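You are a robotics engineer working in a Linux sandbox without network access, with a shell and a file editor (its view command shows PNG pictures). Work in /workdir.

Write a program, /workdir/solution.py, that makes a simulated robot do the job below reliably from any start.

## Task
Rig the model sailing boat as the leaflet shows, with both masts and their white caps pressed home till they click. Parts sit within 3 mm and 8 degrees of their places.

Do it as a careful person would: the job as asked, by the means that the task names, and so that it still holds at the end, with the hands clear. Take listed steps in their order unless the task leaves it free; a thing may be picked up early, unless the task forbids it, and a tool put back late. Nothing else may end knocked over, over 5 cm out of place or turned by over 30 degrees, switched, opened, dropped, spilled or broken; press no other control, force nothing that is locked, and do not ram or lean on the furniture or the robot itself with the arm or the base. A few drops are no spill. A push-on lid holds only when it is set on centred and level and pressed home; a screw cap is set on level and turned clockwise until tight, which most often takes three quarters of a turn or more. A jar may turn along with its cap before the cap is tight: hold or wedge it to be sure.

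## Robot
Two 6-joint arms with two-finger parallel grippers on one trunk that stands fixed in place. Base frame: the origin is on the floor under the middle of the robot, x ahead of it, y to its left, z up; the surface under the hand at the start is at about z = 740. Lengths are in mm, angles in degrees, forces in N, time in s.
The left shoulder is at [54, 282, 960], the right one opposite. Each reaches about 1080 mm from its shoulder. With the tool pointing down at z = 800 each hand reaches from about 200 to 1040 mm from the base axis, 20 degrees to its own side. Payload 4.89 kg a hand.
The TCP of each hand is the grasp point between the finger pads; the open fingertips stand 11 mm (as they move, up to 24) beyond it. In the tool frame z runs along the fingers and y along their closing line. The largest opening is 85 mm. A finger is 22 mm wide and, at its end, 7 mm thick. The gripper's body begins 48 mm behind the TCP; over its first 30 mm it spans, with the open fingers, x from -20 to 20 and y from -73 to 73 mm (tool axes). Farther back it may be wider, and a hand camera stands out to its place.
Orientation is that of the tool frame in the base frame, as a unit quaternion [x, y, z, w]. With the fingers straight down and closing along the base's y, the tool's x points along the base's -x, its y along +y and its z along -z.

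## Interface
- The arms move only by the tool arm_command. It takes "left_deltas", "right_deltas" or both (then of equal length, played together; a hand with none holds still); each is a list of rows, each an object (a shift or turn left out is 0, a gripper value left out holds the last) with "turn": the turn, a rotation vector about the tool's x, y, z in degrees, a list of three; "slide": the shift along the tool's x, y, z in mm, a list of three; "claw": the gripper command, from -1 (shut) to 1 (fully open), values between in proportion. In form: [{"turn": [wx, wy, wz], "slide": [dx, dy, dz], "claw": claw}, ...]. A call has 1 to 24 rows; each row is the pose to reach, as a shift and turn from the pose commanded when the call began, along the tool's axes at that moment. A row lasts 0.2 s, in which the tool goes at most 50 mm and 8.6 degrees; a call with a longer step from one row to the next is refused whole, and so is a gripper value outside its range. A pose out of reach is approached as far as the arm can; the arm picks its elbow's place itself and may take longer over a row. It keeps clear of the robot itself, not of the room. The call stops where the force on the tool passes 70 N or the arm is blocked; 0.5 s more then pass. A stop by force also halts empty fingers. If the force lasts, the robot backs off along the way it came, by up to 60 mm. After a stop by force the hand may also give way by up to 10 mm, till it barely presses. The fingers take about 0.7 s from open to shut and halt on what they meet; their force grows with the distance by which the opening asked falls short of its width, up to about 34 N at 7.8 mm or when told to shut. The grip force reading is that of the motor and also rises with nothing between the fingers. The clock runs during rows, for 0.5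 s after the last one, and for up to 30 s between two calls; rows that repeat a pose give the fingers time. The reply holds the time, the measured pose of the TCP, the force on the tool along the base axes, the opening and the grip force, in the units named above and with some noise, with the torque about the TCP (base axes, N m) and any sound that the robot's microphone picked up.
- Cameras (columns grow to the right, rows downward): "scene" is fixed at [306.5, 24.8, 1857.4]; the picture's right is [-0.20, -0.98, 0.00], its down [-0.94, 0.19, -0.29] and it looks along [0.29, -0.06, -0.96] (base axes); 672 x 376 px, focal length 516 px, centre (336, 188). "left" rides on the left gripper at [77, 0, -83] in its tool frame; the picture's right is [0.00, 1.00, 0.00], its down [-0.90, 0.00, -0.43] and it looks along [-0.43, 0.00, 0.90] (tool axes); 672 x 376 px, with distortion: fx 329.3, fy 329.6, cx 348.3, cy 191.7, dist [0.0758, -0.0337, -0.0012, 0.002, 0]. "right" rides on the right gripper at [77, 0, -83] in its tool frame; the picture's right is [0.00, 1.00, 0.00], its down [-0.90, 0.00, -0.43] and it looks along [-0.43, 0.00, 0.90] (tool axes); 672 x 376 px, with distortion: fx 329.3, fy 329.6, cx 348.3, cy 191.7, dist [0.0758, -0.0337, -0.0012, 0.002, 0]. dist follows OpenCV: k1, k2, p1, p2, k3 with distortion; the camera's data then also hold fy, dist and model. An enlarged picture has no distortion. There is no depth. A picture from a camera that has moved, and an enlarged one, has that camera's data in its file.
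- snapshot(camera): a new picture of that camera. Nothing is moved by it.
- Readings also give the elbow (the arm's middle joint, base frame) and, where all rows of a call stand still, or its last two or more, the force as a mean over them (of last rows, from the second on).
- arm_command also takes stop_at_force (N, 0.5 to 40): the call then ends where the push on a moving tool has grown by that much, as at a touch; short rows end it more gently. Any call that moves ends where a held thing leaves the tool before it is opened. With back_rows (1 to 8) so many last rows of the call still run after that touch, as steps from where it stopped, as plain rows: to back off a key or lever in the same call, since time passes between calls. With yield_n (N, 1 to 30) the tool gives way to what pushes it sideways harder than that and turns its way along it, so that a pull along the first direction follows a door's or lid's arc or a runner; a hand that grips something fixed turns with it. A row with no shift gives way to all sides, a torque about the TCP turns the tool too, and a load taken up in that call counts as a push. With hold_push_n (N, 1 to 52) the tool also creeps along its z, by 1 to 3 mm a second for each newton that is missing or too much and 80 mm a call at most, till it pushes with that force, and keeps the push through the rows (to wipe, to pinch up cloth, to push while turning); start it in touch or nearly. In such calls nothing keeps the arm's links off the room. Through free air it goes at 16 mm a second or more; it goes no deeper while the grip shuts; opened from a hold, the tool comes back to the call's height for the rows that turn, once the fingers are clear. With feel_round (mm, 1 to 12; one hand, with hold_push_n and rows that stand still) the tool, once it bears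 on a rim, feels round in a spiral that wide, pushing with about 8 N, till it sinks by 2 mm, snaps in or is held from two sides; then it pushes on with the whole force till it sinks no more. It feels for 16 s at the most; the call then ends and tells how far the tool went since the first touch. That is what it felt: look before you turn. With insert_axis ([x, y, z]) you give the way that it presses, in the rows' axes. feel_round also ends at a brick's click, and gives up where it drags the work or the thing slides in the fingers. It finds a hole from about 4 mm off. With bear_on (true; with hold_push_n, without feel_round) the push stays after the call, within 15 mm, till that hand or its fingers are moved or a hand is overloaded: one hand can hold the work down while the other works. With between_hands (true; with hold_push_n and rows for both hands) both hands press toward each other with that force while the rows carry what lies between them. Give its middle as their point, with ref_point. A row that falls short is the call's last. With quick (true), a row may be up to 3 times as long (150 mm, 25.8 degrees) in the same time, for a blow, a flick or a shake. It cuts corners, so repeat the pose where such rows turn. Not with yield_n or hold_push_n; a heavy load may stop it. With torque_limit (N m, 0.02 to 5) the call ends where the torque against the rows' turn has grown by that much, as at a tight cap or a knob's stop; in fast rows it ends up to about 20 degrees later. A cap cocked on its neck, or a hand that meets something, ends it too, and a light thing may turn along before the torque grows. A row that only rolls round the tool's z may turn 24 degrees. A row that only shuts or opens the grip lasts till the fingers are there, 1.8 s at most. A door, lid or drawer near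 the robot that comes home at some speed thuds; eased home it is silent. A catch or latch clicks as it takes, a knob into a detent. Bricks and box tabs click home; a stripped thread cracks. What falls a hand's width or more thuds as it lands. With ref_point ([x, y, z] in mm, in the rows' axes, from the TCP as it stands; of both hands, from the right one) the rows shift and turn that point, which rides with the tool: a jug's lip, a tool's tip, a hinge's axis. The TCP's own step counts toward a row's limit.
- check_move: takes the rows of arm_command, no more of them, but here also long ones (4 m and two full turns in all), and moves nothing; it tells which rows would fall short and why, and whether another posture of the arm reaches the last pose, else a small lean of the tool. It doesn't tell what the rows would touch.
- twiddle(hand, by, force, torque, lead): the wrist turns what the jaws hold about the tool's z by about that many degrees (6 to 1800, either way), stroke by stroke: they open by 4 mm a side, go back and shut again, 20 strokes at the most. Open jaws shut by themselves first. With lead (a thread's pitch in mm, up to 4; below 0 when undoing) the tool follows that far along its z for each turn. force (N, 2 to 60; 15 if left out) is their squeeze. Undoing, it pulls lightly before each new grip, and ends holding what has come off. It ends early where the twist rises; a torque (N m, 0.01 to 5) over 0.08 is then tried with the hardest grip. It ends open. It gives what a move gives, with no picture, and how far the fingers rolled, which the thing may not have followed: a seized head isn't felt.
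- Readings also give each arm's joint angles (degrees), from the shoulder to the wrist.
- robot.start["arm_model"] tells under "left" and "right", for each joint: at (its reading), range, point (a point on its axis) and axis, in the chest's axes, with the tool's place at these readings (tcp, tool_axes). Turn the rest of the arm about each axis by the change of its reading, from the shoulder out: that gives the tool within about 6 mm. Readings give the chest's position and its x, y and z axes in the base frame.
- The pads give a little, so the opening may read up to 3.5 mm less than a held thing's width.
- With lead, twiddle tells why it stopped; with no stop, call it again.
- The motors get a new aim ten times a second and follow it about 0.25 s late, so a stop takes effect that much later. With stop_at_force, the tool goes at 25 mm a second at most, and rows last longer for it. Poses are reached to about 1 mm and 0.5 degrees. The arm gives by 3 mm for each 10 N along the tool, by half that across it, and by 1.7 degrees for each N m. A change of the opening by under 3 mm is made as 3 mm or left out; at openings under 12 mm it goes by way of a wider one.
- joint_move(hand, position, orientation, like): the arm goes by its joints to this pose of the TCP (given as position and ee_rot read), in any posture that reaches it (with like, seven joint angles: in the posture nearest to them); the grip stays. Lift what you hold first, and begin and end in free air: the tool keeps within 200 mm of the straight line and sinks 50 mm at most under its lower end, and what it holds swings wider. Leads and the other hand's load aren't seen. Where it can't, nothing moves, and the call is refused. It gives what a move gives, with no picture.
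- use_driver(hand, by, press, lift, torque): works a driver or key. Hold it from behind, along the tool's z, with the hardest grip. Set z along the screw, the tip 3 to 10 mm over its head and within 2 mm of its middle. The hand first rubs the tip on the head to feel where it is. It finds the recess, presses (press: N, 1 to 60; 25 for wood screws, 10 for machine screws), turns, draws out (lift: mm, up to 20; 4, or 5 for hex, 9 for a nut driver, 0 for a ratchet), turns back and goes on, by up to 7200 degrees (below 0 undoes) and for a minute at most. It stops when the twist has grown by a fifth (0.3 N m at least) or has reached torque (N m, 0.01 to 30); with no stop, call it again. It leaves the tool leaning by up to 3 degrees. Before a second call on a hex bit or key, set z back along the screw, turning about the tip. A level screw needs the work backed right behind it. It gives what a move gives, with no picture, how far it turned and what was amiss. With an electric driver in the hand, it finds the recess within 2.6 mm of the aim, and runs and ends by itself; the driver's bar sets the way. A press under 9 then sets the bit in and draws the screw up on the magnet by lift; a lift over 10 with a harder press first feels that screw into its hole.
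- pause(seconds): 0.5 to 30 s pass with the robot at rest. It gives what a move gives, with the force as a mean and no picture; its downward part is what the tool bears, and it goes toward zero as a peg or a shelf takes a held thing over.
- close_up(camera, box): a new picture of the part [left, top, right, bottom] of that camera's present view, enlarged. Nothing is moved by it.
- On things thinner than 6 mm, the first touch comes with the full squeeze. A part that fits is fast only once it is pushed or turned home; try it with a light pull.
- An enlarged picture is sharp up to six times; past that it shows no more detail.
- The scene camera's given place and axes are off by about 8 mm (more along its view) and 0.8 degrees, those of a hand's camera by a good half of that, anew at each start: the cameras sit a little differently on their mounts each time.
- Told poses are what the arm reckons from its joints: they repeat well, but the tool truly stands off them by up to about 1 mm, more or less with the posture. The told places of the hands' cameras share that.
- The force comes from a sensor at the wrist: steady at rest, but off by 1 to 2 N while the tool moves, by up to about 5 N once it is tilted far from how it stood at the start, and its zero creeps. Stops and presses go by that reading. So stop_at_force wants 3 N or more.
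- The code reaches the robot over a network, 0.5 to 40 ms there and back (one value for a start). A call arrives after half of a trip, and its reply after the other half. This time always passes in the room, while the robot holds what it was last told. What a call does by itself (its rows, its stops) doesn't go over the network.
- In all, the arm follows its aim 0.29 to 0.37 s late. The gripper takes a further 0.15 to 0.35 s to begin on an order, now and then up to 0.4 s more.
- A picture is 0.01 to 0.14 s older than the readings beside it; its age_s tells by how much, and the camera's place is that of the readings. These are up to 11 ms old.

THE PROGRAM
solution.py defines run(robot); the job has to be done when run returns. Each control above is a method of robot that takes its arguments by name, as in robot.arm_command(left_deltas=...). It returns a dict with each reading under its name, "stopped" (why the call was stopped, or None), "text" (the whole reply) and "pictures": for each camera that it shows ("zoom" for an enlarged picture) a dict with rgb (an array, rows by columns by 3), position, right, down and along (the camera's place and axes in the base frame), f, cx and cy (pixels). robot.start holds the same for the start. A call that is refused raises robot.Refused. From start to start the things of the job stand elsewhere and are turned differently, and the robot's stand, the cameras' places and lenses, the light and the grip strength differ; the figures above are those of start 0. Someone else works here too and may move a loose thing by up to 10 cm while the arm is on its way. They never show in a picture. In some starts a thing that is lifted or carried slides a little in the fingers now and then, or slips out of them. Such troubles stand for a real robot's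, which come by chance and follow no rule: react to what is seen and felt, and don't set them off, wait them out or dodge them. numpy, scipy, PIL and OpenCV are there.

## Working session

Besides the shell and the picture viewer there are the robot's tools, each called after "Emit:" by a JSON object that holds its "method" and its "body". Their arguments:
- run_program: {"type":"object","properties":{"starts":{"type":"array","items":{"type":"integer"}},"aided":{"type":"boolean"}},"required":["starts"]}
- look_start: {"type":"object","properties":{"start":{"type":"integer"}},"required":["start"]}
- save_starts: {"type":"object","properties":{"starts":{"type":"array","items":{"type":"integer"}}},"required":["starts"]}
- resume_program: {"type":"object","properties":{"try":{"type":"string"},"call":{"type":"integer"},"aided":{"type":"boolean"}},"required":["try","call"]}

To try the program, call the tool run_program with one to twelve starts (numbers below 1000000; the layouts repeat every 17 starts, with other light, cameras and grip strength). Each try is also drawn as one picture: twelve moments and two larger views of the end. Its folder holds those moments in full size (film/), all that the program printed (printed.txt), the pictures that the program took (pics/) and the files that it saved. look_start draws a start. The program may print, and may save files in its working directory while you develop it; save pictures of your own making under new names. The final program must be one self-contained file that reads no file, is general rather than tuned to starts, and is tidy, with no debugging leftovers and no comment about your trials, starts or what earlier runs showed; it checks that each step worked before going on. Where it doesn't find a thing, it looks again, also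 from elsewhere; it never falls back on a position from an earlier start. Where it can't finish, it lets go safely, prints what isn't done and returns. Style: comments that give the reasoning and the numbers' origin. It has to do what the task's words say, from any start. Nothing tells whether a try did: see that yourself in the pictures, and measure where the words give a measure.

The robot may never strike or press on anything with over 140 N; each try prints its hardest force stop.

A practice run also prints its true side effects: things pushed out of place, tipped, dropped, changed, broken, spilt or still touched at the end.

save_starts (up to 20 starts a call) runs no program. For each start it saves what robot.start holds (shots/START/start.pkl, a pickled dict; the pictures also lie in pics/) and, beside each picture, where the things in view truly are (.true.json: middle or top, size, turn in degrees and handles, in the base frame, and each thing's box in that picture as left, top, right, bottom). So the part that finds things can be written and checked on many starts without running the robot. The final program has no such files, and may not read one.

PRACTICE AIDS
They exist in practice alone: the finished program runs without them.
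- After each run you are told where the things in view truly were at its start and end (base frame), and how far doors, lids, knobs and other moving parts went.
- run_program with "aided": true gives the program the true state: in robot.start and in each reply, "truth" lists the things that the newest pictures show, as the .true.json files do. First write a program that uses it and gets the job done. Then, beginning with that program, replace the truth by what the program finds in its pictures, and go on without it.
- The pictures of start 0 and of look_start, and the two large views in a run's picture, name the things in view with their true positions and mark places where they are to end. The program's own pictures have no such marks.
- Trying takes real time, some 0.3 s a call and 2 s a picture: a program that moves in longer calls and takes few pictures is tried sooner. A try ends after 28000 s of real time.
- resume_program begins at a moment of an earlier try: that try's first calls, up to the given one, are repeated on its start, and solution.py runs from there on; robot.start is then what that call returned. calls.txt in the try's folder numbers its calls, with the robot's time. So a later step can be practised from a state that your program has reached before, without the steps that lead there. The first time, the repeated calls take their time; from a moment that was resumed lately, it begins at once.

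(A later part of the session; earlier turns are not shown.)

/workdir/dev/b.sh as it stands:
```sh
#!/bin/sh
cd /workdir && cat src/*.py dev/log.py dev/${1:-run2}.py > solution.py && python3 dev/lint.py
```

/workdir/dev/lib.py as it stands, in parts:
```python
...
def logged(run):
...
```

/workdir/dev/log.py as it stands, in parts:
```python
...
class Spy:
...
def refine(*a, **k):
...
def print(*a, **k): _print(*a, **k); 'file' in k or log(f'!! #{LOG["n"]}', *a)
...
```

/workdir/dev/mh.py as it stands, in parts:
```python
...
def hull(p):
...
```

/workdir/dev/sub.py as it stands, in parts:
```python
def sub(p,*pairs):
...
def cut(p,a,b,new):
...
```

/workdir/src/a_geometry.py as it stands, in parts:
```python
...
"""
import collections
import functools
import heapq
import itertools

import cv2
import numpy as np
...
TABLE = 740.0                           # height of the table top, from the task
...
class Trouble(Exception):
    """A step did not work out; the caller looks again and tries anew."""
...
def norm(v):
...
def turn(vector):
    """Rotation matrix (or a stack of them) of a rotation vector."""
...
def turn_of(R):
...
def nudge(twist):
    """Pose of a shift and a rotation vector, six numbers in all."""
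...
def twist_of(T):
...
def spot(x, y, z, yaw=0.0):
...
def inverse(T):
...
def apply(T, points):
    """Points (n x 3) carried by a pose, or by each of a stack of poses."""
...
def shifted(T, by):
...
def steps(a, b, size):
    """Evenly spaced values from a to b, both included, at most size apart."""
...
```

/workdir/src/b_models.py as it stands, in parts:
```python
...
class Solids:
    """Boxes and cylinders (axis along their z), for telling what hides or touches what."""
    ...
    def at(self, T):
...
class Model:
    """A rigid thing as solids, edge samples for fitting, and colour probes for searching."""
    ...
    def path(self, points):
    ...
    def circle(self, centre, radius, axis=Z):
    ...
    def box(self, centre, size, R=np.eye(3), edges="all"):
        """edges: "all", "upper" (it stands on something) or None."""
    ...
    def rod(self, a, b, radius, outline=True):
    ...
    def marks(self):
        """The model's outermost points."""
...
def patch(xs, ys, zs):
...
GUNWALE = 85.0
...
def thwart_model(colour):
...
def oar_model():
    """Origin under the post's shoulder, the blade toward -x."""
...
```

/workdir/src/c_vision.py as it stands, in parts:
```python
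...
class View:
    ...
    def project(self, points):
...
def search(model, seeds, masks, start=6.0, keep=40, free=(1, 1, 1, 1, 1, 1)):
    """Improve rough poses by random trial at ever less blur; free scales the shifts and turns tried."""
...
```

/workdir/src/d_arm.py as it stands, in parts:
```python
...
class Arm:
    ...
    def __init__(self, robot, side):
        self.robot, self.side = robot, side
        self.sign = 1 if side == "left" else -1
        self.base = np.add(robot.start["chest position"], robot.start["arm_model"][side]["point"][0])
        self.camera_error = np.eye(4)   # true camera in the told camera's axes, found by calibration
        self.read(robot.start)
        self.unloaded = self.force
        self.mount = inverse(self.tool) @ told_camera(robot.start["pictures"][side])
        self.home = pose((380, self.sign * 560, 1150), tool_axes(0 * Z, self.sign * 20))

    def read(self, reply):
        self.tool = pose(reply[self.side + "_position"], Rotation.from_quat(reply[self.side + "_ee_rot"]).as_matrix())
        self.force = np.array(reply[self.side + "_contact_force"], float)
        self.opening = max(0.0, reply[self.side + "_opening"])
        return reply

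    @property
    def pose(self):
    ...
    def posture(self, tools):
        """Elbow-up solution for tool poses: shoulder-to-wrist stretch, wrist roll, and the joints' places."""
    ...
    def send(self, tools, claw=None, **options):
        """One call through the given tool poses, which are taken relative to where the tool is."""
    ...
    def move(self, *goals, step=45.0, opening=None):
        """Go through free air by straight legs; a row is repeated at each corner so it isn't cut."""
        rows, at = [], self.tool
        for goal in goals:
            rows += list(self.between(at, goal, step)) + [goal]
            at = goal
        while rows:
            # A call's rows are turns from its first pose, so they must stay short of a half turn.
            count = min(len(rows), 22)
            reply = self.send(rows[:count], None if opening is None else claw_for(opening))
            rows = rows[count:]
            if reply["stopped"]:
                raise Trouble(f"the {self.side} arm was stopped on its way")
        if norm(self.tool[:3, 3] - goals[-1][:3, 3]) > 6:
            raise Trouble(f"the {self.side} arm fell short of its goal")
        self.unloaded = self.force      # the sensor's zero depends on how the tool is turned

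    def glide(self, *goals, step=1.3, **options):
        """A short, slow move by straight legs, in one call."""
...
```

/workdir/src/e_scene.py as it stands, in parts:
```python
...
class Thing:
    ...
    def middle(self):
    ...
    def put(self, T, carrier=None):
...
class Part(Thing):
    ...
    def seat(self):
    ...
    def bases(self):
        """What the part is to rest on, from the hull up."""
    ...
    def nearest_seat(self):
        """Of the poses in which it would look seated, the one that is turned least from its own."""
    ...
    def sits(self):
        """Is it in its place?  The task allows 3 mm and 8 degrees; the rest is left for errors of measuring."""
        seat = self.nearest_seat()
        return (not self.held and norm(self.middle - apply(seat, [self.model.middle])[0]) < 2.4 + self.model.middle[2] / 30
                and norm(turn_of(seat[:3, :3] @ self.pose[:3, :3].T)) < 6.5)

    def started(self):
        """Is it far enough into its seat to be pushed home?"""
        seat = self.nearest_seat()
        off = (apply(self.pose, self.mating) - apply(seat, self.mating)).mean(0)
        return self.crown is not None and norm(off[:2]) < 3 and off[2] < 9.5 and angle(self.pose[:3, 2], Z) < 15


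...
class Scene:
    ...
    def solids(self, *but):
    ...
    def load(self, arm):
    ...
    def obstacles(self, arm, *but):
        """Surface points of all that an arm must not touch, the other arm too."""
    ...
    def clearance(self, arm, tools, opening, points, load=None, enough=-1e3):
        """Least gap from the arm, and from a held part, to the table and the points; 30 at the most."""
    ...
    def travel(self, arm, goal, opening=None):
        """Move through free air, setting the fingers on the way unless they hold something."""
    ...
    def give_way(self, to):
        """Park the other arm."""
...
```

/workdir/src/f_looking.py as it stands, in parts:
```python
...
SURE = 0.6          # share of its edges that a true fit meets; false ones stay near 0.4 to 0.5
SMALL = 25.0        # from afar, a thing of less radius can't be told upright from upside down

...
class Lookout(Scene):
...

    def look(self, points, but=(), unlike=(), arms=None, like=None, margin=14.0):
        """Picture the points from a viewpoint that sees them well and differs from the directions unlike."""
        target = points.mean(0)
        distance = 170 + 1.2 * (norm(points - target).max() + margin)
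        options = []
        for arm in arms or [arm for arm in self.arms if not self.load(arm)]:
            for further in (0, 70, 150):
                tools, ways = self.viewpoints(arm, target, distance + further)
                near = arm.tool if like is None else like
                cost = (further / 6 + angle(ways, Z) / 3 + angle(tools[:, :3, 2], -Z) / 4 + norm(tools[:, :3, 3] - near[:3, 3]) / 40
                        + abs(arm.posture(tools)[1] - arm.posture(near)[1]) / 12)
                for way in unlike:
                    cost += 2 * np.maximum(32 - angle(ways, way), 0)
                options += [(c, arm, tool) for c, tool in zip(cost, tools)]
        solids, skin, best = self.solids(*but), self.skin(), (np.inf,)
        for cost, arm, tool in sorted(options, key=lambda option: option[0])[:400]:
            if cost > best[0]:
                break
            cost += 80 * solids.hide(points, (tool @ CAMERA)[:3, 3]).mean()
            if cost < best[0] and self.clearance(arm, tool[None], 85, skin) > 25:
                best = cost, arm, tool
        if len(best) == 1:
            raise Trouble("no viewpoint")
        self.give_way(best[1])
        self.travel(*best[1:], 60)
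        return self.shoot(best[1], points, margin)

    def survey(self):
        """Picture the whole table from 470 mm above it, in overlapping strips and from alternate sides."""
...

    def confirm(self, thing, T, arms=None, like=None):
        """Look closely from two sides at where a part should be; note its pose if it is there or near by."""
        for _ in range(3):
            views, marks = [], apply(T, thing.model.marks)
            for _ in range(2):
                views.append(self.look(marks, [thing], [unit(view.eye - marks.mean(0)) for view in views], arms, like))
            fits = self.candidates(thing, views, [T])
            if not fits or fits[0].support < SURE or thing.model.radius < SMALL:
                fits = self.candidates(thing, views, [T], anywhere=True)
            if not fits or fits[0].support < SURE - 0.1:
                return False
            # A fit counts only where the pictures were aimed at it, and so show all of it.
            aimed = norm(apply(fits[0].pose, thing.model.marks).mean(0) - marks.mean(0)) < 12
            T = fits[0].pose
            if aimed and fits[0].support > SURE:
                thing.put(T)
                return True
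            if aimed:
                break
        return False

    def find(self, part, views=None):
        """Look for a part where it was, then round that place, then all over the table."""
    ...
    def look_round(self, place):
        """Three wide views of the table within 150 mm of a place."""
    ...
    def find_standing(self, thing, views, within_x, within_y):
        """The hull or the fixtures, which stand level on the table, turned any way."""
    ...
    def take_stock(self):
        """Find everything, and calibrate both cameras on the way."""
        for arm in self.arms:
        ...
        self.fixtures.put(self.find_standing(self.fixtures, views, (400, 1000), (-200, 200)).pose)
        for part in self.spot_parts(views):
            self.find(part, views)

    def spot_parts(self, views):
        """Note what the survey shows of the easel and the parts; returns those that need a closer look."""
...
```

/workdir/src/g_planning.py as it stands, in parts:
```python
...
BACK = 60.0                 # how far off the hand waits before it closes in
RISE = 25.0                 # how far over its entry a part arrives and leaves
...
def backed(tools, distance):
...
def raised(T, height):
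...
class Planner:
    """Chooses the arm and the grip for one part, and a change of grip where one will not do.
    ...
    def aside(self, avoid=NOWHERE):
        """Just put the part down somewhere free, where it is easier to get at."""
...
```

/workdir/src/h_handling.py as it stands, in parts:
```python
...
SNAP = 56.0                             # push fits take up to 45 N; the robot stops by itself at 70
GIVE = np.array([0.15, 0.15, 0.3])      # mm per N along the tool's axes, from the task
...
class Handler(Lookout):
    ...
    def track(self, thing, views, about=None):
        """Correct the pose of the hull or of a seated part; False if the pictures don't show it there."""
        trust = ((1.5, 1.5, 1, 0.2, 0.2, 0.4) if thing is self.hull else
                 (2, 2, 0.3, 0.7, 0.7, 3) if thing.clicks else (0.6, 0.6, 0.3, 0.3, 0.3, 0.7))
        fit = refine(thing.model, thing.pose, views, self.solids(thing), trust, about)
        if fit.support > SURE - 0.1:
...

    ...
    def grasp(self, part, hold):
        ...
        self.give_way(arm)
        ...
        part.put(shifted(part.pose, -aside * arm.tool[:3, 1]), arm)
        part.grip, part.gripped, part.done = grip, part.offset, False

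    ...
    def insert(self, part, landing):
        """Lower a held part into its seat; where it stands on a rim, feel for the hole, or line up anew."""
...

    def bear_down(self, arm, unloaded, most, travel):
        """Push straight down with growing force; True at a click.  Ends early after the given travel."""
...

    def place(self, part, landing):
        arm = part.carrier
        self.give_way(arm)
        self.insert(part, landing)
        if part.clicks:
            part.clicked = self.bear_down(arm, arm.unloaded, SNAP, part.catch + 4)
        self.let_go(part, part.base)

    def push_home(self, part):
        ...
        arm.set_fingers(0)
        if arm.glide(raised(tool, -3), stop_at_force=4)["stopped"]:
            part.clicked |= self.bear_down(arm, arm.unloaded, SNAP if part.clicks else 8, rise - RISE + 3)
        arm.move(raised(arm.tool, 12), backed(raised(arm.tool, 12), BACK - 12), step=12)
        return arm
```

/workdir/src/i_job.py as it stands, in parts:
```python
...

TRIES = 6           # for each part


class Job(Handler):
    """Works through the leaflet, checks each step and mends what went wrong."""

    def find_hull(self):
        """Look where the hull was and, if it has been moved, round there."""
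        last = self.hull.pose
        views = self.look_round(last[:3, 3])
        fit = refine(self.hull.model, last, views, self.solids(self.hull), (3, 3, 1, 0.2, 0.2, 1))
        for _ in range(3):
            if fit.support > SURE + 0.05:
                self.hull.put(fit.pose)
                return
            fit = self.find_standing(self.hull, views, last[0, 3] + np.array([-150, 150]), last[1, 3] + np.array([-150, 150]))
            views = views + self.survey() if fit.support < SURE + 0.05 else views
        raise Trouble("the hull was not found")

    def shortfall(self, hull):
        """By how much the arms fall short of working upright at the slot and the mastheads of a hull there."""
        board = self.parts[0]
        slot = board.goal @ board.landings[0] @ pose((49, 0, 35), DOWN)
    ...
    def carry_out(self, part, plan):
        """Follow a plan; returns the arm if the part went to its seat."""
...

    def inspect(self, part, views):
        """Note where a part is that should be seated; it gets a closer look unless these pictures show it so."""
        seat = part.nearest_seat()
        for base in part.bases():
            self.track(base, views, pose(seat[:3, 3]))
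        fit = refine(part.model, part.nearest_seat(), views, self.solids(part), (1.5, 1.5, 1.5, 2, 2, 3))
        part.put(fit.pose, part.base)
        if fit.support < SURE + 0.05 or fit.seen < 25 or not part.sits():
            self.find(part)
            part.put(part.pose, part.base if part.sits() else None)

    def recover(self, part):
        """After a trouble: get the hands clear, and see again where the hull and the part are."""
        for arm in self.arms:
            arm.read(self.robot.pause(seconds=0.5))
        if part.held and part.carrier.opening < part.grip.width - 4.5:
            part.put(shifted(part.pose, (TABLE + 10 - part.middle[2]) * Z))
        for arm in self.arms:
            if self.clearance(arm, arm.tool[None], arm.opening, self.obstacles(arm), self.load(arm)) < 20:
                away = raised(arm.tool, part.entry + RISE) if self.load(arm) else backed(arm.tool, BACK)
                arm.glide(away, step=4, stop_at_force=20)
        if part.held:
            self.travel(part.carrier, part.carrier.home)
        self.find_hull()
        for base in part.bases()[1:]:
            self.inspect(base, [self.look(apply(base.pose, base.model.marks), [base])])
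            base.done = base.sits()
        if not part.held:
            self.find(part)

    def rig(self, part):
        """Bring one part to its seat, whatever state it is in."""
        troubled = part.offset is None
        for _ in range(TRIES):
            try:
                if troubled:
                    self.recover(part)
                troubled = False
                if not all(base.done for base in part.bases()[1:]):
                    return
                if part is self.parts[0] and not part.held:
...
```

View /tmp/m.png

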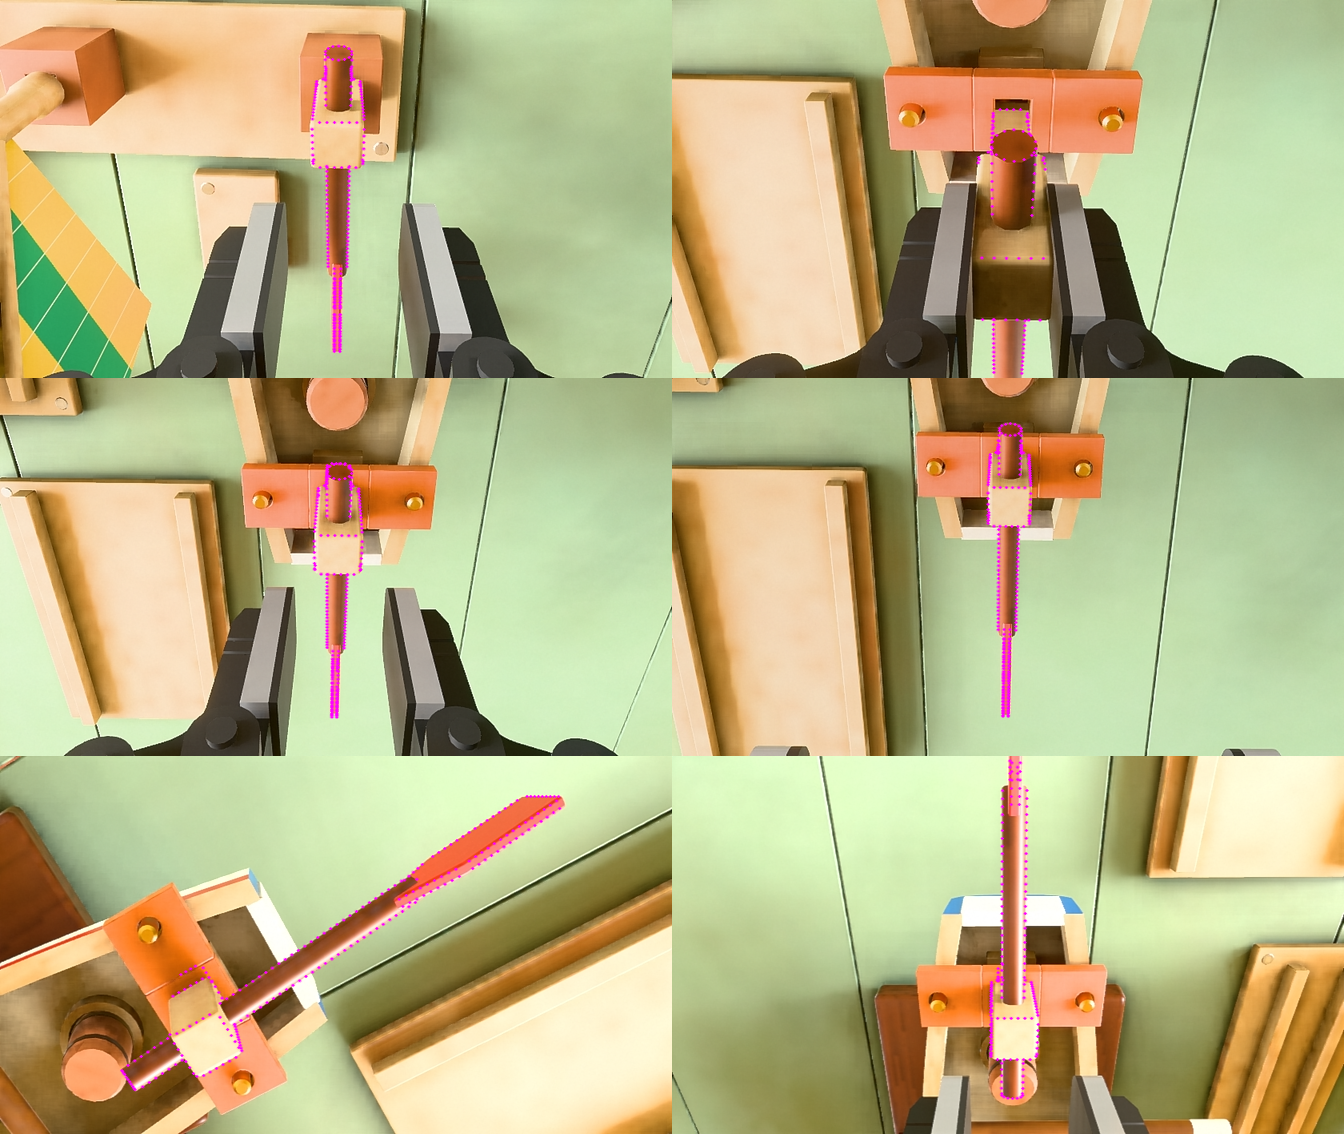

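```bash
cd /workdir/dev; export OMP_NUM_THREADS=1; cat > t14.py <<'E'
from lib import *
V=logged('018')
T0=V[264].things['steering oar']; th=V[264].things['orange thwart']; seat=th@spot(0,0,3.5)
def post(h=36,w=15.7):
    m=Model(1.5); m.box((0,0,h/2),(w,w,h)); return m
def loom():
    m=Model(2); L=pose(22.2*Z,turn(-13*Y)); m.rod(*apply(L,[28*X,9*X]),4);m.rod(*apply(L,[-9*X,-70*X]),4); m.circle(apply(L,[28*X])[0],4,L[:3,0])
    o=np.array([(-70,0,4),(-92,0,12),(-130,0,11),(-130,0,-11),(-92,0,-12),(-70,0,-4)])
    for y in (1.3,-1.3): m.path(apply(L,o+y*Y))
    return m
import copy
vs=V[261:265]
# per-view camera correction from the thwart + hull
for v in vs:
    v.arm=copy.copy(v.arm)
    f=refine(thwart_model('orange'),th,[v],oar_model().solids.at(T0),trust=(2,2,2,.05,.05,.3))
    print(v.n,v.arm.side,twist_of(inverse(th)@f.pose),f.support)
    v.told=th@inverse(f.pose)@v.told
full=oar_model()
for name,m in [('full',full),('loom',loom())]+[(f'post{h}',post(h)) for h in (32,34,36,38)]:
    best=max((refine(m,seat@nudge(np.array(t,float)),vs,full.solids.at(T0)[2:] if 'post' in name else full.solids.at(T0)[:1] if name=='loom' else Solids(),trust=(4,4,4,5,5,5)) for t in [(0,0,0,0,0,0),(-1,0,1,0,-4,0),(-2.3,0,2.3,0,-4.8,0),(-1,0,1,0,-2,0)]),key=lambda f:f.support)
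    print(name,twist_of(inverse(seat)@best.pose),round(best.support,2),best.seen)
E
python3 t14.py; cat ../runs/018_start17/printed.txt | tail -5; ls ../runs/018_start17/
```

```text
261 right [ 0.    0.01  0.01  0.    0.   -0.01] 0.7964302343395648
262 right [ 0.44  0.05  0.88  0.   -0.   -0.03] 0.80794781254901
263 left [-1.34  0.55  0.13  0.    0.   -0.17] 0.6980301786108184
264 left [-1.17  0.58  0.09  0.    0.   -0.08] 0.7570473809841238
full [-0.54  0.09  0.31 -0.36 -4.89 -0.02] 0.8 889
loom [-0.61  0.14  0.54 -0.4  -5.01  0.03] 0.79 777
post32 [-1.33 -0.25  4.09 -0.8  -4.   -0.4 ] 0.78 403
post34 [-0.9  -0.05  2.17 -0.36 -4.5  -0.32] 0.79 418
post36 [-0.73  0.    0.29 -0.22 -4.5  -0.43] 0.76 427
post38 [-0.43  0.07 -1.66 -0.06 -4.73 -0.44] 0.71 439
mainsail: the hull was not found
foresail: the left arm fell short of its goal
foresail: the left arm fell short of its goal
foresail: the hull was not found
foresail: the left arm fell short of its goal
calls.txt
film
film.png
log.txt
pics
printed.txt
solution.py
state_1193.pkl
state_1397.pkl
state_690.pkl
state_729.pkl
views.pkl
```

```bash
cd /workdir; sed -n 38,55p runs/018_start17/log.txt | cut -c1-150; sed -n 69,85p runs/018_start17/log.txt | cut -c1-150
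```

```text
   #754  [580.5, -80.1, 1001.5] F[0.3, 0.2, 1.1] o12.1 F by as much as was asked; the commanded pose now 
  down [-0.4 -0.   3.5 -0.2  0.1  0. ]
   #756  [579.8, -80.5, 1000.7] F[-2.3, 0.2, 10.5] o12.1  heard: snap
   #757  [579.8, -80.4, 1000.7] F[-2.0, -0.5, 18.0] o12.1 
   #758  [579.9, -80.5, 999.5] F[-2.4, 2.5, 23.9] o12.1 
   #759  [579.6, -80.1, 993.5] F[0.0, -0.7, 21.2] o12.1 
   #760  [579.6, -80.2, 993.5] F[1.7, 0.3, 10.0] o12.1 
  inspect mainsail v275 0.80/238 [ 0.7  0.1  0.3  0.2  0.1 -0.1] True False
   #766  [581.0, -78.4, 1031.5] F[0.5, 0.0, 1.2] o0.0 F by as much as was asked; the commanded pose now 
   #768  [581.1, -78.4, 1031.3] F[-0.2, 1.2, 10.1] o0.0 
   #769  [581.1, -78.4, 1031.2] F[-2.1, 2.6, 19.7] o0.0 
   #770  [581.1, -78.3, 1031.2] F[-3.5, 1.3, 25.5] o0.0 
   #771  [580.9, -78.2, 1031.1] F[-1.6, 0.5, 32.8] o0.0 
   #772  [580.8, -78.3, 1031.1] F[-1.8, 3.8, 42.5] o0.0 
   #773  [580.7, -78.1, 1031.0] F[-0.3, 1.4, 49.3] o0.0 
   #774  [580.6, -78.1, 1031.0] F[-0.7, 2.0, 53.1] o0.0 
   #775  [580.7, -78.1, 1031.2] F[2.8, -2.0, 23.3] o0.0 
!! #776 mainsail: the left arm fell short of its goal
   #1208  [580.7, -164.1, 969.3] F[-1.3, 0.2, 11.6] o12.1 
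   #1209  [580.6, -163.6, 969.1] F[-0.9, 0.1, 19.9] o12.1 
   #1210  [580.2, -164.5, 966.8] F[-3.2, -2.1, 24.0] o12.1  heard: snap
   #1211  [580.3, -164.1, 961.6] F[-0.4, -1.0, 22.4] o12.1 
   #1212  [580.2, -164.2, 961.7] F[2.7, 1.9, 8.6] o12.1 
  inspect foresail v532 0.82/189 [-0.2  0.6  0.1  0.3  0.  -0.7] True False
  inspect foresail v533 0.74/180 [ 0.4 -0.4  0.6 -0.2 -0.1 -0.6] True False
   #1224  [581.0, -163.8, 1001.7] F[0.6, 0.3, 0.8] o0.0 F by as much as was asked; the commanded pose now 
   #1226  [580.9, -163.8, 1001.6] F[-0.2, 1.4, 11.3] o0.0 
   #1227  [580.9, -163.8, 1001.5] F[-0.7, 2.2, 18.3] o0.0 
   #1228  [580.9, -163.8, 1001.5] F[-1.6, 3.5, 25.2] o0.0 
   #1229  [580.8, -163.7, 1001.4] F[-0.5, 3.8, 34.0] o0.0 
   #1230  [580.7, -163.6, 1001.3] F[-0.6, 1.2, 41.1] o0.0 
   #1231  [580.7, -163.5, 1001.3] F[-1.7, 2.0, 48.6] o0.0 
   #1232  [580.6, -163.5, 1001.2] F[-0.3, 2.0, 53.5] o0.0 
   #1233  [580.6, -163.5, 1001.5] F[3.2, -1.4, 24.6] o0.0 
!! #1234 foresail: the left arm fell short of its goal
```

```bash
cd /workdir/dev; cat > e6.py <<'E'
from sub import *
sub('a_geometry.py','import itertools\n','import itertools\nimport re\n')
sub('d_arm.py',
'''        self.read(robot.start)
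''','''        self.clicked = False            # set when a push fit is heard to snap during a call to this arm
        self.read(robot.start)
''',
'''        self.opening = max(0.0, reply[self.side + "_opening"])
''','''        self.opening = max(0.0, reply[self.side + "_opening"])
        self.clicked |= bool(re.search("heard:.*(snap|click)", reply.get("text", "")))
''',
'''        if norm(self.tool[:3, 3] - goals[-1][:3, 3]) > 6:
            raise Trouble(f"the {self.side} arm fell short of its goal")
''','''        # After a push the commanded pose is no longer the true one; a second call makes up for that.
        if 3 < norm(self.tool[:3, 3] - goals[-1][:3, 3]) < 40:
            self.glide(goals[-1], step=8, stop_at_force=15)
        if norm(self.tool[:3, 3] - goals[-1][:3, 3]) > 6:
            raise Trouble(f"the {self.side} arm fell short of its goal")
''')
cut('e_scene.py','        seat = self.nearest_seat()\n        return (not self.held','    def started','''        seat = self.nearest_seat()
        return (not self.held and norm(self.pose[:3, 3] - seat[:3, 3]) < 2.4
                and norm(apply(self.pose, self.mating) - apply(seat, self.mating)).max() < 3.5
                and norm(turn_of(seat[:3, :3] @ self.pose[:3, :3].T)) < 6.5)

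''')
sub('f_looking.py',
'''    def confirm(self, thing, T, arms=None, like=None):
''','''    def align(self, views, place):
        """The arms' errors differ from view to view; where the hull shows in all, make them agree on it."""
        fits = [refine(self.hull.model, self.hull.pose, [view], self.solids(self.hull), HULL_PLAY, pose(place)) for view in views]
        if all(fit.support > SURE and fit.seen > 150 for fit in fits):
            self.hull.put(fits[0].pose)
            for view, fit in zip(views, fits):
                view.told = self.hull.pose @ inverse(fit.pose) @ view.told

    def confirm(self, thing, T):
''',
'''for view in views], arms, like))
''','''for view in views]))
            self.align(views, marks.mean(0))
''',
'''def look(self, points, but=(), unlike=(), arms=None, like=None, margin=14.0):''','''def look(self, points, but=(), unlike=(), margin=14.0):''',
'''for arm in arms or [arm for arm in self.arms if not self.load(arm)]:''','''for arm in [arm for arm in self.arms if not self.load(arm)]:''',
'''                near = arm.tool if like is None else like
''','',
'''norm(tools[:, :3, 3] - near[:3, 3]) / 40''','''norm(tools[:, :3, 3] - arm.tool[:3, 3]) / 40''',
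'''arm.posture(near)[1]''','''arm.posture(arm.tool)[1]''',
'''SMALL = 25.0 ''','''HULL_PLAY = (1.5, 1.5, 1, 0.2, 0.2, 0.4)    # how far the arms' errors may seem to move the hull
SMALL = 25.0 ''',
'''        for part in self.spot_parts(views):
            self.find(part, views)
''','''        for part in self.spot_parts(views):
            with contextlib.suppress(Trouble):      # it is looked for again when its turn comes
                self.find(part, views)
''')
sub('a_geometry.py','import collections\n','import collections\nimport contextlib\n')
sub('h_handling.py',
'''        trust = ((1.5, 1.5, 1, 0.2, 0.2, 0.4) if thing is self.hull else
                 (2, 2, 0.3, 0.7, 0.7, 3) if thing.clicks else (0.6, 0.6, 0.3, 0.3, 0.3, 0.7))
''','''        trust = HULL_PLAY if thing is self.hull else (2, 2, 0.3, 0.7, 0.7, 3) if thing.clicks else (0.6, 0.6, 0.3, 0.3, 0.3, 0.7)
''',
'''        self.insert(part, landing)
        if part.clicks:
            part.clicked = self.bear_down(arm, arm.unloaded, SNAP, part.catch + 4)
''','''        arm.clicked = False
        self.insert(part, landing)
        if part.clicks:
            self.bear_down(arm, SNAP, part.catch + 4)
            part.clicked = arm.clicked
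''',
'''        if arm.glide(raised(tool, -3), stop_at_force=4)["stopped"]:
            part.clicked |= self.bear_down(arm, arm.unloaded, SNAP if part.clicks else 8, rise - RISE + 3)
''','''        arm.clicked = False
        if arm.glide(raised(tool, -3), stop_at_force=4)["stopped"]:
            self.bear_down(arm, SNAP if part.clicks else 8, rise - RISE + 3)
        part.clicked |= part.clicks and arm.clicked
''',
'''part.grip, part.gripped, part.done = grip, part.offset, False''','''part.grip, part.gripped, part.done, part.clicked = grip, part.offset, False, False''')
cut('h_handling.py','    def bear_down','    def place(','''    def bear_down(self, arm, most, travel):
        """Push straight down with growing force, up to a click or the given travel, and ease off again."""
        def push_with(force):
            # The arm is a spring: aim it so that it pushes as asked, and sideways forces die away.
            R, lacking = arm.tool[:3, :3], force * Z - (arm.force - arm.unloaded)
            return arm.send([shifted(arm.tool, -R @ (GIVE * (lacking @ R)))] * 2)

        lowest = arm.tool[2, 3] - travel
        for force in np.append(steps(8, most, 8), most):
            if arm.clicked or push_with(force)["stopped"] or arm.tool[2, 3] < lowest:
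                break
        for _ in range(5):
            if norm(arm.force - arm.unloaded) > 4:
                push_with(1)

''')
cut('i_job.py','    def find_hull','    def shortfall','''    def find_hull(self):
        """Look where the hull was and round there; failing that, all over the table."""
        last = self.hull.pose
        for attempt in range(2):
            views = self.survey() if attempt else self.look_round(last[:3, 3])
            span = np.array([-150, 150]) * (1 + attempt)
            starts = [last, self.find_standing(self.hull, views, last[0, 3] + span, last[1, 3] + span).pose]
            riders = [part for part in self.parts if part.carrier is self.hull or part.done]
            fits = [refine(self.hull.model, T, views, self.solids(self.hull, *riders), (3, 3, 1, 0.2, 0.2, 1)) for T in starts]
            fit = max(fits, key=lambda fit: fit.support)
            if fit.support > SURE - 0.15:
                self.hull.put(fit.pose)
                return
        raise Trouble("the hull was not found")

''')
cut('i_job.py','    def inspect','    def rig(','''    def inspect(self, part, views):
        """Note where a part is that should be seated; it gets a closer look unless a picture shows it so."""
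        for view in views:
            for base in part.bases():
                self.track(base, [view], pose(part.seat()[:3, 3]))
            # A peg has play in its hole, so a part may also have sagged by a few degrees.
            starts = [part.nearest_seat() @ pose(R=turn(sag)) for sag in (0 * Y, 4.5 * Y, -4.5 * Y)]
            fits = [refine(part.model, T, [view], self.solids(part), (1.5, 1.5, 1.5, 2, 2, 3)) for T in starts]
            fit = max(fits, key=lambda fit: fit.support + 0.04 * (fit is fits[0]))
            if fit.support > SURE + 0.05 and fit.seen > 25:
                part.put(fit.pose, part.base)
                if part.sits():
                    return
        self.find(part)
        part.put(part.pose, part.base if part.sits() else None)

    def get_clear(self):
        """After a trouble: note a part that has slipped away, and draw the hands back, an empty one first."""
        for arm in sorted(self.arms, key=lambda arm: self.load(arm) is not None):
            arm.read(self.robot.pause(seconds=0.5))
            part = self.load(arm)
            if part and arm.opening < part.grip.width - 4.5:
                part.put(shifted(part.pose, (TABLE + 10 - part.middle[2]) * Z))
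                part = None
            if self.clearance(arm, arm.tool[None], arm.opening, self.obstacles(arm), part) < 20:
                arm.glide(raised(arm.tool, part.entry + RISE) if part else backed(arm.tool, BACK), step=4, stop_at_force=20)

    def recover(self, part):
        """Get the hands clear, and see again where the hull, the part and what is to carry it are."""
        self.get_clear()
        if part.held:
            self.travel(part.carrier, part.carrier.home)
        self.find_hull()
        for base in part.bases()[1:]:
            if base.done and not base.clicked:
                self.inspect(base, [self.look(apply(base.pose, base.model.marks), [base])])
                base.done = base.sits()
        if not part.held:
            self.find(part)

''')
s=open('/workdir/src/i_job.py').read()
s+='''
    def put_by(self, part):
        """Give a part up for now: lay it on the table, so that it doesn't fall."""
        for _ in range(3):
            with contextlib.suppress(Trouble, self.robot.Refused):
                self.get_clear()
                if part.held:
                    self.carry_out(part, Planner(self, part).aside())
                return

    def audit(self):
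        """See that the parts that only lie in place still do; a mast locks its thwart, and clicks are fast."""
        locked = [base for part in self.parts if part.clicked for base in part.bases() + [part]]
        loose = [part for part in self.parts if part.done and part not in locked]
        views = [self.look(apply(self.hull.pose, patch(x + np.array([-90, 90]), (-75, 60), [GUNWALE]))) for x in (-170, -50, 80)]
        for part in loose:
            try:
                self.inspect(part, sorted(views, key=lambda view: norm(view.project(part.middle)[0] - view.size / 2)))
                part.done = part.sits()
            except Trouble:
                part.done = False

    def attempt(self, step):
        """Carry out a step that only looks or moves the empty hands; False if it keeps failing."""
        for _ in range(3):
            try:
                step()
                return True
            except (Trouble, self.robot.Refused) as trouble:
                print(trouble)
        return False

    def park(self):
        self.get_clear()
        for arm in self.arms:
            self.give_way(arm)

    def work(self):
        if not self.attempt(self.take_stock):
            return
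        for _ in range(ROUNDS):
            for part in self.parts:
                if not part.done:
                    self.rig(part)
                if part.held:
                    self.put_by(part)
            self.attempt(self.audit)
            if all(part.done for part in self.parts):
                break
        self.attempt(self.park)


def run(robot):
    job = Job(robot)
    job.work()
    left = [part.name for part in job.parts if not part.done]
    print("Not done: " + ", ".join(left) if left else "The boat is rigged.")
'''
s=s.replace('TRIES = 6           # for each part\n','TRIES = 6           # for each part in a round\nROUNDS = 3          # through the leaflet; later ones take up what the audit finds amiss\n')
open('/workdir/src/i_job.py','w').write(s)
E
python3 e6.py; cat > run3.py <<'E'
_run = run
def run(robot): _run(Spy(robot))
E
./b.sh run3
```

```text
lint [] 2194
```

Emit:
{"method": "run_program", "body": {"starts": [17,19]}}

```text
start 17: the program crashed; ended at 3189 s after 1769 calls; force stops 1, the hardest at 91 N; side effects: none; picture: runs/019_start17/film.png
truly, at the start (base frame, mm): model boat hull middle [575.0, -16.0, 790.0], turned -90.0 degrees; hiking pole middle [716.0, 400.0, 763.0], turned -90.0 degrees; hiking pole middle [716.0, 368.0, 763.0], turned -90.0 degrees; hiking pole middle [716.0, 336.0, 763.0], turned -90.0 degrees; hiking pole middle [716.0, 304.0, 763.0], turned -90.0 degrees; hiking pole middle [716.0, 272.0, 763.0], turned -90.0 degrees; hiking pole middle [716.0, 240.0, 763.0], turned -90.0 degrees; thwart middle [763.0, 146.0, 761.0], turned -85.0 degrees; thwart middle [765.0, 95.0, 761.0], turned -90.0 degrees; thwart middle [762.0, 47.0, 761.0], turned -91.0 degrees;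 water keg middle [693.0, -142.0, 751.0], turned 88.0 degrees; water keg middle [726.0, -213.0, 766.0], turned 154.0 degrees; name board middle [765.0, -165.0, 764.0], turned -90.0 degrees; steering oar middle [520.0, -384.0, 782.0], turned -90.0 degrees; mainsail middle [777.0, -371.0, 750.0], turned 179.0 degrees; foresail middle [606.0, -395.0, 837.0], turned -90.0 degrees
truly, at the end (base frame, mm): model boat hull middle [504.0, -9.0, 790.0], turned -78.0 degrees; hiking pole middle [519.0, 112.0, 838.0], turned -76.0 degrees; hiking pole middle [518.0, 79.0, 838.0], turned -70.0 degrees; hiking pole middle [519.0, 62.0, 830.0], turned -78.0 degrees; hiking pole middle [525.0, 31.0, 830.0], turned -78.0 degrees; hiking pole middle [532.0, -1.0, 830.0], turned -79.0 degrees; hiking pole middle [540.0, -32.0, 830.0], turned -78.0 degrees; thwart middle [540.0, -154.0, 828.0], turned 103.0 degrees; thwart middle [546.0, -84.0, 838.0], turned 12.0 degrees; thwart middle [467.0, 194.0, 828.0], turned 102.0 degrees; water keg middle [548.0, -76.0, 814.0], turned -176.0 degrees; water keg middle [531.0, -113.0, 821.0], turned -147.0 degrees; name board middle [444.0, -21.0, 776.0], turned -78.0 degrees; steering oar middle [456.0, 245.0, 832.0], turned -78.0 degrees; mainsail middle [616.0, -150.0, 792.0], turned 174.0 degrees; foresail middle [507.0, -120.0, 890.0], turned -78.0 degrees
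sail's cap: the hull was not found
foresail's cap: the hull was not found
foresail's cap: the hull was not found
foresail's cap: the hull was not found
Traceback (most recent call last):
  File "solution.py", line 2194, in run
    def run(robot): _run(Spy(robot))
                    ~~~~^^^^^^^^^^^^
  File "solution.py", line 2116, in run
    job.work()
    ~~~~~~~~^^
  File "solution.py", line 2108, in work
    self.attempt(self.audit)
    ~~~~~~~~~~~~^^^^^^^^^^^^
  File "solution.py", line 2088, in attempt
    step()
    ~~~~^^
  File "solution.py", line 2079, in audit
    self.inspect(part, sorted(views, key=lambda view: norm(view.project(part.middle)[0] - view.size / 2)))
    ~~~~~~~~~~~~^^^^^^^^^^^^^^^^^^^^^^^^^^^^^^^^^^^^^^^^^^^^^^^^^^^^^^^^^^^^^^^^^^^^^^^^^^^^^^^^^^^^^^^^^^
  File "solution.py", line 2142, in new
    t = time.process_time(); r = old(self, *a, **k); after(self, r, time.process_time() - t, *a, **k); return r
                                 ~~~^^^^^^^^^^^^^^^
  File "solution.py", line 2006, in inspect
    self.find(part)
    ~~~~~~~~~^^^^^^
  File "solution.py", line 1395, in find
    if last is not None and self.confirm(part, last):
                            ~~~~~~~~~~~~^^^^^^^^^^^^
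  File "solution.py", line 1375, in confirm
    views.append(self.look(marks, [thing], [unit(view.eye - marks.mean(0)) for view in views]))
                 ~~~~~~~~~^^^^^^^^^^^^^^^^^^^^^^^^^^^^^^^^^^^^^^^^^^^^^^^^^^^^^^^^^^^^^^^^^^^^
  File "solution.py", line 1301, in look
    solids, skin, best = self.solids(*but), self.skin(), (np.inf,)
                         ~~~~~~~~~~~^^^^^^
  File "solution.py", line 1157, in solids
    return sum((thing.model.solids.at(thing.pose) for thing in self.known(*but)), Solids())
  File "solution.py", line 1157, in <genexpr>
    return sum((thing.model.solids.at(thing.pose) for thing in self.known(*but)), Solids())
                                      ^^^^^^^^^^
  File "solution.py", line 1003, in pose
    return self.offset if self.carrier is None else self.carrier.pose @ self.offset
                                                    ~~~~~~~~~~~~~~~~~~^~~~~~~~~~~~~
ValueError: matmul: Input operand 0 does not have enough dimensions (has 0, gufunc core with signature (n?,k),(k,m?)->(n?,m?) requires 1)

start 19: the program ran to its end; ended at 1202 s after 582 calls; force stops 0; side effects: wyole oar is still touched; wyole foresail is still touched; picture: runs/019_start19/film.png
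truly, at the start (base frame, mm): model boat hull middle [627.0, 67.0, 790.0], turned -88.0 degrees; hiking pole middle [791.0, 506.0, 763.0], turned -87.0 degrees; hiking pole middle [766.0, 468.0, 763.0], turned -90.0 degrees; hiking pole middle [766.0, 436.0, 763.0], turned -90.0 degrees; hiking pole middle [766.0, 404.0, 763.0], turned -90.0 degrees; hiking pole middle [766.0, 372.0, 763.0], turned -90.0 degrees; hiking pole middle [766.0, 340.0, 763.0], turned -90.0 degrees; thwart middle [808.0, 242.0, 761.0], turned -90.0 degrees; thwart middle [815.0, 195.0, 761.0], turned -90.0 degrees; thwart middle [815.0, 139.0, 761.0], turned -90.0 degrees; water keg middle [777.0, -26.0, 766.0], turned 104.0 degrees; water keg middle [761.0, -74.0, 758.0], turned 173.0 degrees; name board middle [815.0, -65.0, 764.0], turned -90.0 degrees; steering oar middle [570.0, -284.0, 782.0], turned -90.0 degrees; mainsail middle [867.0, -256.0, 750.0], turned 173.0 degrees; foresail middle [656.0, -295.0, 837.0], turned -90.0 degrees
truly, at the end (base frame, mm): model boat hull middle [627.0, 64.0, 790.0], turned -88.0 degrees; hiking pole middle [654.0, 196.0, 830.0], turned -88.0 degrees; hiking pole middle [653.0, 165.0, 830.0], turned -87.0 degrees; hiking pole middle [653.0, 131.0, 830.0], turned -88.0 degrees; hiking pole middle [654.0, 99.0, 830.0], turned -88.0 degrees; hiking pole middle [655.0, 67.0, 830.0], turned -88.0 degrees; hiking pole middle [657.0, 36.0, 830.0], turned -88.0 degrees; thwart middle [638.0, -85.0, 828.0], turned -88.0 degrees; thwart middle [634.0, 0.0, 828.0], turned -88.0 degrees; thwart middle [624.0, 270.0, 831.0], turned -88.0 degrees; water keg middle [636.0, -43.0, 821.0], turned 129.0 degrees; water keg middle [634.0, 250.0, 819.0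], turned 104.0 degrees; name board middle [565.0, 63.0, 776.0], turned -88.0 degrees; steering oar middle [623.0, 305.0, 944.0], turned -89.0 degrees; mainsail middle [434.0, 331.0, 746.0], turned 178.0 degrees; foresail middle [336.0, -532.0, 1156.0], turned 70.0 degrees
steering oar: the steering oar does not go into its place
mainsail: the fingers met something on their way to the mainsail
mainsail: no viewpoint
mainsail: no viewpoint
mainsail: no viewpoint
mainsail: no viewpoint
mainsail: no viewpoint
foresail: the foresail is not in the hand as it was
foresail: no viewpoint
foresail: no viewpoint
foresail: no viewpoint
foresail: no viewpoint
no viewpoint
no viewpoint
no viewpoint
orange thwart: the fingers met something on their way to the orange thwart
orange thwart: no viewpoint
orange thwart: no viewpoint
orange thwart: no viewpoint
orange thwart: no viewpoint
orange thwart: no viewpoint
mainsail: the right arm fell short of its goal
mainsail: no viewpoint
mainsail: no viewpoint
mainsail: no viewpoint
mainsail: no viewpoint
mainsail: no viewpoint
foresail: the foresail is not in the hand as it was
foresail: no viewpoint
foresail: no viewpoint
foresail: no viewpoint
foresail: no viewpoint
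foresail: no viewpoint
no viewpoint
no viewpoint
no viewpoint
orange thwart: the fingers met something on their way to the orange thwart
orange thwart: no viewpoint
orange thwart: no viewpoint
orange thwart: no viewpoint
orange thwart: no viewpoint
orange thwart: no viewpoint
mainsail: the right arm fell short of its goal
mainsail: no viewpoint
mainsail: no viewpoint
mainsail: no viewpoint
mainsail: no viewpoint
mainsail: no viewpoint
foresail: the foresail is not in the hand as it was
foresail: no viewpoint
foresail: no viewpoint
foresail: no viewpoint
foresail: no viewpoint
foresail: no viewpoint
no viewpoint
no viewpoint
no viewpoint
Not done: orange thwart, steering oar, mainsail, foresail, mainsail's cap, foresail's cap
```

```bash
cd /workdir; grep -v "cand\|line v" runs/019_start17/log.txt | cut -c1-170 | head -90
```

```text
== stock call 74 t=163
 plan name board cost 8 1s right pt [49.  0. 14.] w6 c0 tilt 0  right pt [49.  0. 14.] w6 c0 tilt 6
 picked name board #81 o5.9
   #89  [507.4, -63.4, 820.7] F[-0.5, 0.8, 1.0] o5.9 F by as much as was asked; the commanded pose now 
   #90 feel [507.2, -63.0, 811.7] F[-0.2, 0.6, 1.3] o5.9 it sank and bears again, or is held from two sides
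  down [-1.8 -0.3  0.3  0.   1.8 -0.2]
  inspect name board v44 0.90/316 [-1.2  0.6  7.8  0.3  7.2  0.1] False False
!! #97 name board: no way was found to grip the name board
  hull [580.6 -14.7 740.3] yaw -90.2 tilt 0.3
== name board done=True call 109 t=253
 plan aft keg cost 10 63s right pt [-0. -0. -7.] w22 c0 tilt 4 stage [ 405.3 -224.1  751. ] yaw 54.7 tilt 90.0 
 picked aft keg #114 o22.0
   #119  [399.3, -220.0, 767.4] F[0.1, 0.4, 0.7] o22.0 F by as much as was asked; the commanded pose now 
 plan aft keg cost 30 7s left pt [-0. -0. -7.] w22 c1 tilt 30  left pt [-0. -0. -7.] w22 c1 tilt 60
 picked aft keg #131 o22.0
   #140  [587.9, 165.8, 838.7] F[-0.1, 3.5, -1.8] o22.0 F by as much as was asked; the commanded pose now 
  down [ 0.1  0.2 -0.9 -0.2 -0.1 -0. ]
  inspect aft keg v60 0.77/199 [ 0.   0.1 -0.7 -0.1  0.1  0.2] True False
== aft keg done=True call 143 t=361
 plan forward keg cost 0 0s right pt [0. 0. 7.] w22 c0 tilt 0  right pt [0. 0. 7.] w22 c0 tilt 0
 picked forward keg #149 o22.0
   #157  [580.9, -122.6, 845.5] F[-0.1, 0.4, 1.2] o22.0 F by as much as was asked; the commanded pose now 
  down [ 0.2  0.5  1.2 -0.2 -0.1  0. ]
  inspect forward keg v65 0.83/196 [ 0.2  0.5  1.1 -0.6  0.3 -0. ] True False
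== forward keg done=True call 160 t=393
 plan orange thwart cost 3 1s left pt [0. 0. 0.] w77 c3 tilt 0  left pt [0. 0. 0.] w77 c3 tilt 0
 picked orange thwart #166 o76.9
  down [ 0.1 -0.4 -0.2  0.  -0.4 -0.3]
  inspect orange thwart v70 0.87/156 [-0.6 -0.5  0.   0.1 -0.   0.2] True False
== orange thwart done=True call 178 t=431
 plan green thwart cost 11 3s left pt [0. 0. 0.] w26 c0 tilt 0  left pt [0. 0. 0.] w26 c0 tilt 0
 picked green thwart #183 o25.9
   #191  [581.6, -80.7, 847.3] F[-0.2, -0.4, 1.7] o25.9 F by as much as was asked; the commanded pose now 
  down [-0.4 -0.7 -0.2 -0.2  0.2 -0.4]
  inspect green thwart v75 0.87/189 [-0.3 -0.1  0.6  0.1  0.  -0.2] True False
== green thwart done=True call 194 t=465
 plan yellow thwart cost 3 1s left pt [0. 0. 0.] w70 c3 tilt 0  left pt [0. 0. 0.] w70 c3 tilt 0
 picked yellow thwart #199 o69.7
   #208  [580.4, -166.5, 839.7] F[0.3, -0.7, 1.7] o69.7 F by as much as was asked; the commanded pose now 
  down [ 0.5  0.3 -1.2  0.   0.3 -0. ]
  inspect yellow thwart v80 0.91/142 [-0.4  0.4 -0.2 -0.1 -0.1 -0.2] True False
== yellow thwart done=True call 211 t=501
 plan pole 1 cost 11 1s left pt [  0. 110.   0.] w11 c8 tilt 15  left pt [  0. 110.   0.] w11 c8 tilt 15
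 picked pole 1 #216 o10.8
  down [ 0.   0.1 -0.5 -0.1 -0.1  0.1]
  inspect pole 1 v85 0.81/90 [ 0.9 -0.3 -0.8  0.6 -0.   0.9] True False
== pole 1 done=True call 227 t=535
 plan pole 2 cost 1 0s left pt [ 0. 55.  0.] w11 c1 tilt 0  left pt [ 0. 55.  0.] w11 c1 tilt 0
 picked pole 2 #232 o10.8
  down [-0.5  0.1 -0.6 -0.2 -0.2 -0.2]
  inspect pole 2 v90 0.75/158 [-0.7  0.  -0.2 -0.1  0.3 -0.5] True False
== pole 2 done=True call 243 t=564
 plan pole 3 cost 1 0s left pt [ 0. 55.  0.] w11 c1 tilt 0  left pt [ 0. 55.  0.] w11 c1 tilt 0
 picked pole 3 #248 o10.8
   #256  [590.0, 19.7, 857.9] F[0.8, -0.9, 0.2] o10.8 F by as much as was asked; the commanded pose now 
   #257 feel [582.7, 21.7, 849.7] F[-0.9, 0.1, 4.2] o10.8 
  down [-1.1 -6.7 -1.8  0.1 -0.3 -0.2]
  inspect pole 3 v95 0.80/315 [-2.  -7.1  0.7 -0.2 -0.   1.3] False False
 plan pole 3 cost 1 0s right pt [ 0. 55.  0.] w11 c1 tilt 0  right pt [ 0. 55.  0.] w11 c1 tilt 0
 picked pole 3 #270 o11.2
!! #273 pole 3: the hull is not where it was
  hull [575.2 -10.3 740.4] yaw -88.4 tilt 0.4
 plan pole 3 cost 0 0s right pt [ 0. 55.  0.] w11 c1 tilt 0  right pt [ 0. 55.  0.] w11 c1 tilt 0
   #294  [582.6, 22.8, 850.7] F[-0.2, 0.0, 1.3] o10.8 F by as much as was asked; the commanded pose now 
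  down [-0.3  0.4  0.2 -0.2 -0.2  0.3]
  inspect pole 3 v106 0.76/157 [-0.3  0.3 -0.  -0.1 -0.2  0.4] True False
== pole 3 done=True call 297 t=682
 plan pole 4 cost 1 0s left pt [ 0. 55.  0.] w11 c1 tilt 0  left pt [ 0. 55.  0.] w11 c1 tilt 0
 picked pole 4 #303 o10.8
   #311  [583.0, 55.1, 858.9] F[0.6, -1.1, 1.7] o11.2 F by as much as was asked; the commanded pose now 
   #312 feel [582.6, 55.0, 850.3] F[0.3, -0.1, 2.0] o10.8 it sank and bears again, or is held from two sides
  down [-0.2 -0.5 -0.4 -0.3 -0.1 -1.2]
  inspect pole 4 v111 0.76/156 [-0.5 -0.5 -0.6  0.4  0.1  0.4] True False
== pole 4 done=True call 315 t=719
 plan pole 5 cost 1 0s left pt [ 0. 55.  0.] w11 c1 tilt 0  left pt [ 0. 55.  0.] w11 c1 tilt 0
 picked pole 5 #320 o10.8
   #328  [584.1, 87.1, 850.8] F[0.7, -0.5, 1.4] o10.8 F by as much as was asked; the commanded pose now 
  down [ 0.1  0.8  0.3 -0.1 -0.2 -0.1]
  inspect pole 5 v116 0.76/153 [ 0.4  0.5 -1.   0.6  0.   0.8] True False
== pole 5 done=True call 331 t=749
 plan pole 6 cost 1 0s left pt [ 0. 55.  0.] w11 c1 tilt 0  left pt [ 0. 55.  0.] w11 c1 tilt 0
 picked pole 6 #336 o10.8
   #344  [584.7, 119.4, 858.8] F[0.8, -0.5, 0.6] o10.8 F by as much as was asked; the commanded pose now 
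   #345 feel [584.4, 119.1, 849.7] F[0.1, 0.0, 1.4] o10.8 it sank and bears again, or is held from two sides
  down [-0.  -0.5 -0.5 -0.6  0.3 -0.9]
  inspect pole 6 v121 0.76/151 [-0.4 -0.6 -0.9  0.6  0.6  0.6] True False
== pole 6 done=True call 348 t=781
 plan steering oar cost 0 0s right pt [ 0.  0. 24.] w16 c0 tilt 3  right pt [ 0.  0. 24.] w16 c0 tilt 0
 picked steering oar #354 o16.0
  down [-0.6  0.  -1.2  0.3  0.1 -0.3]
```

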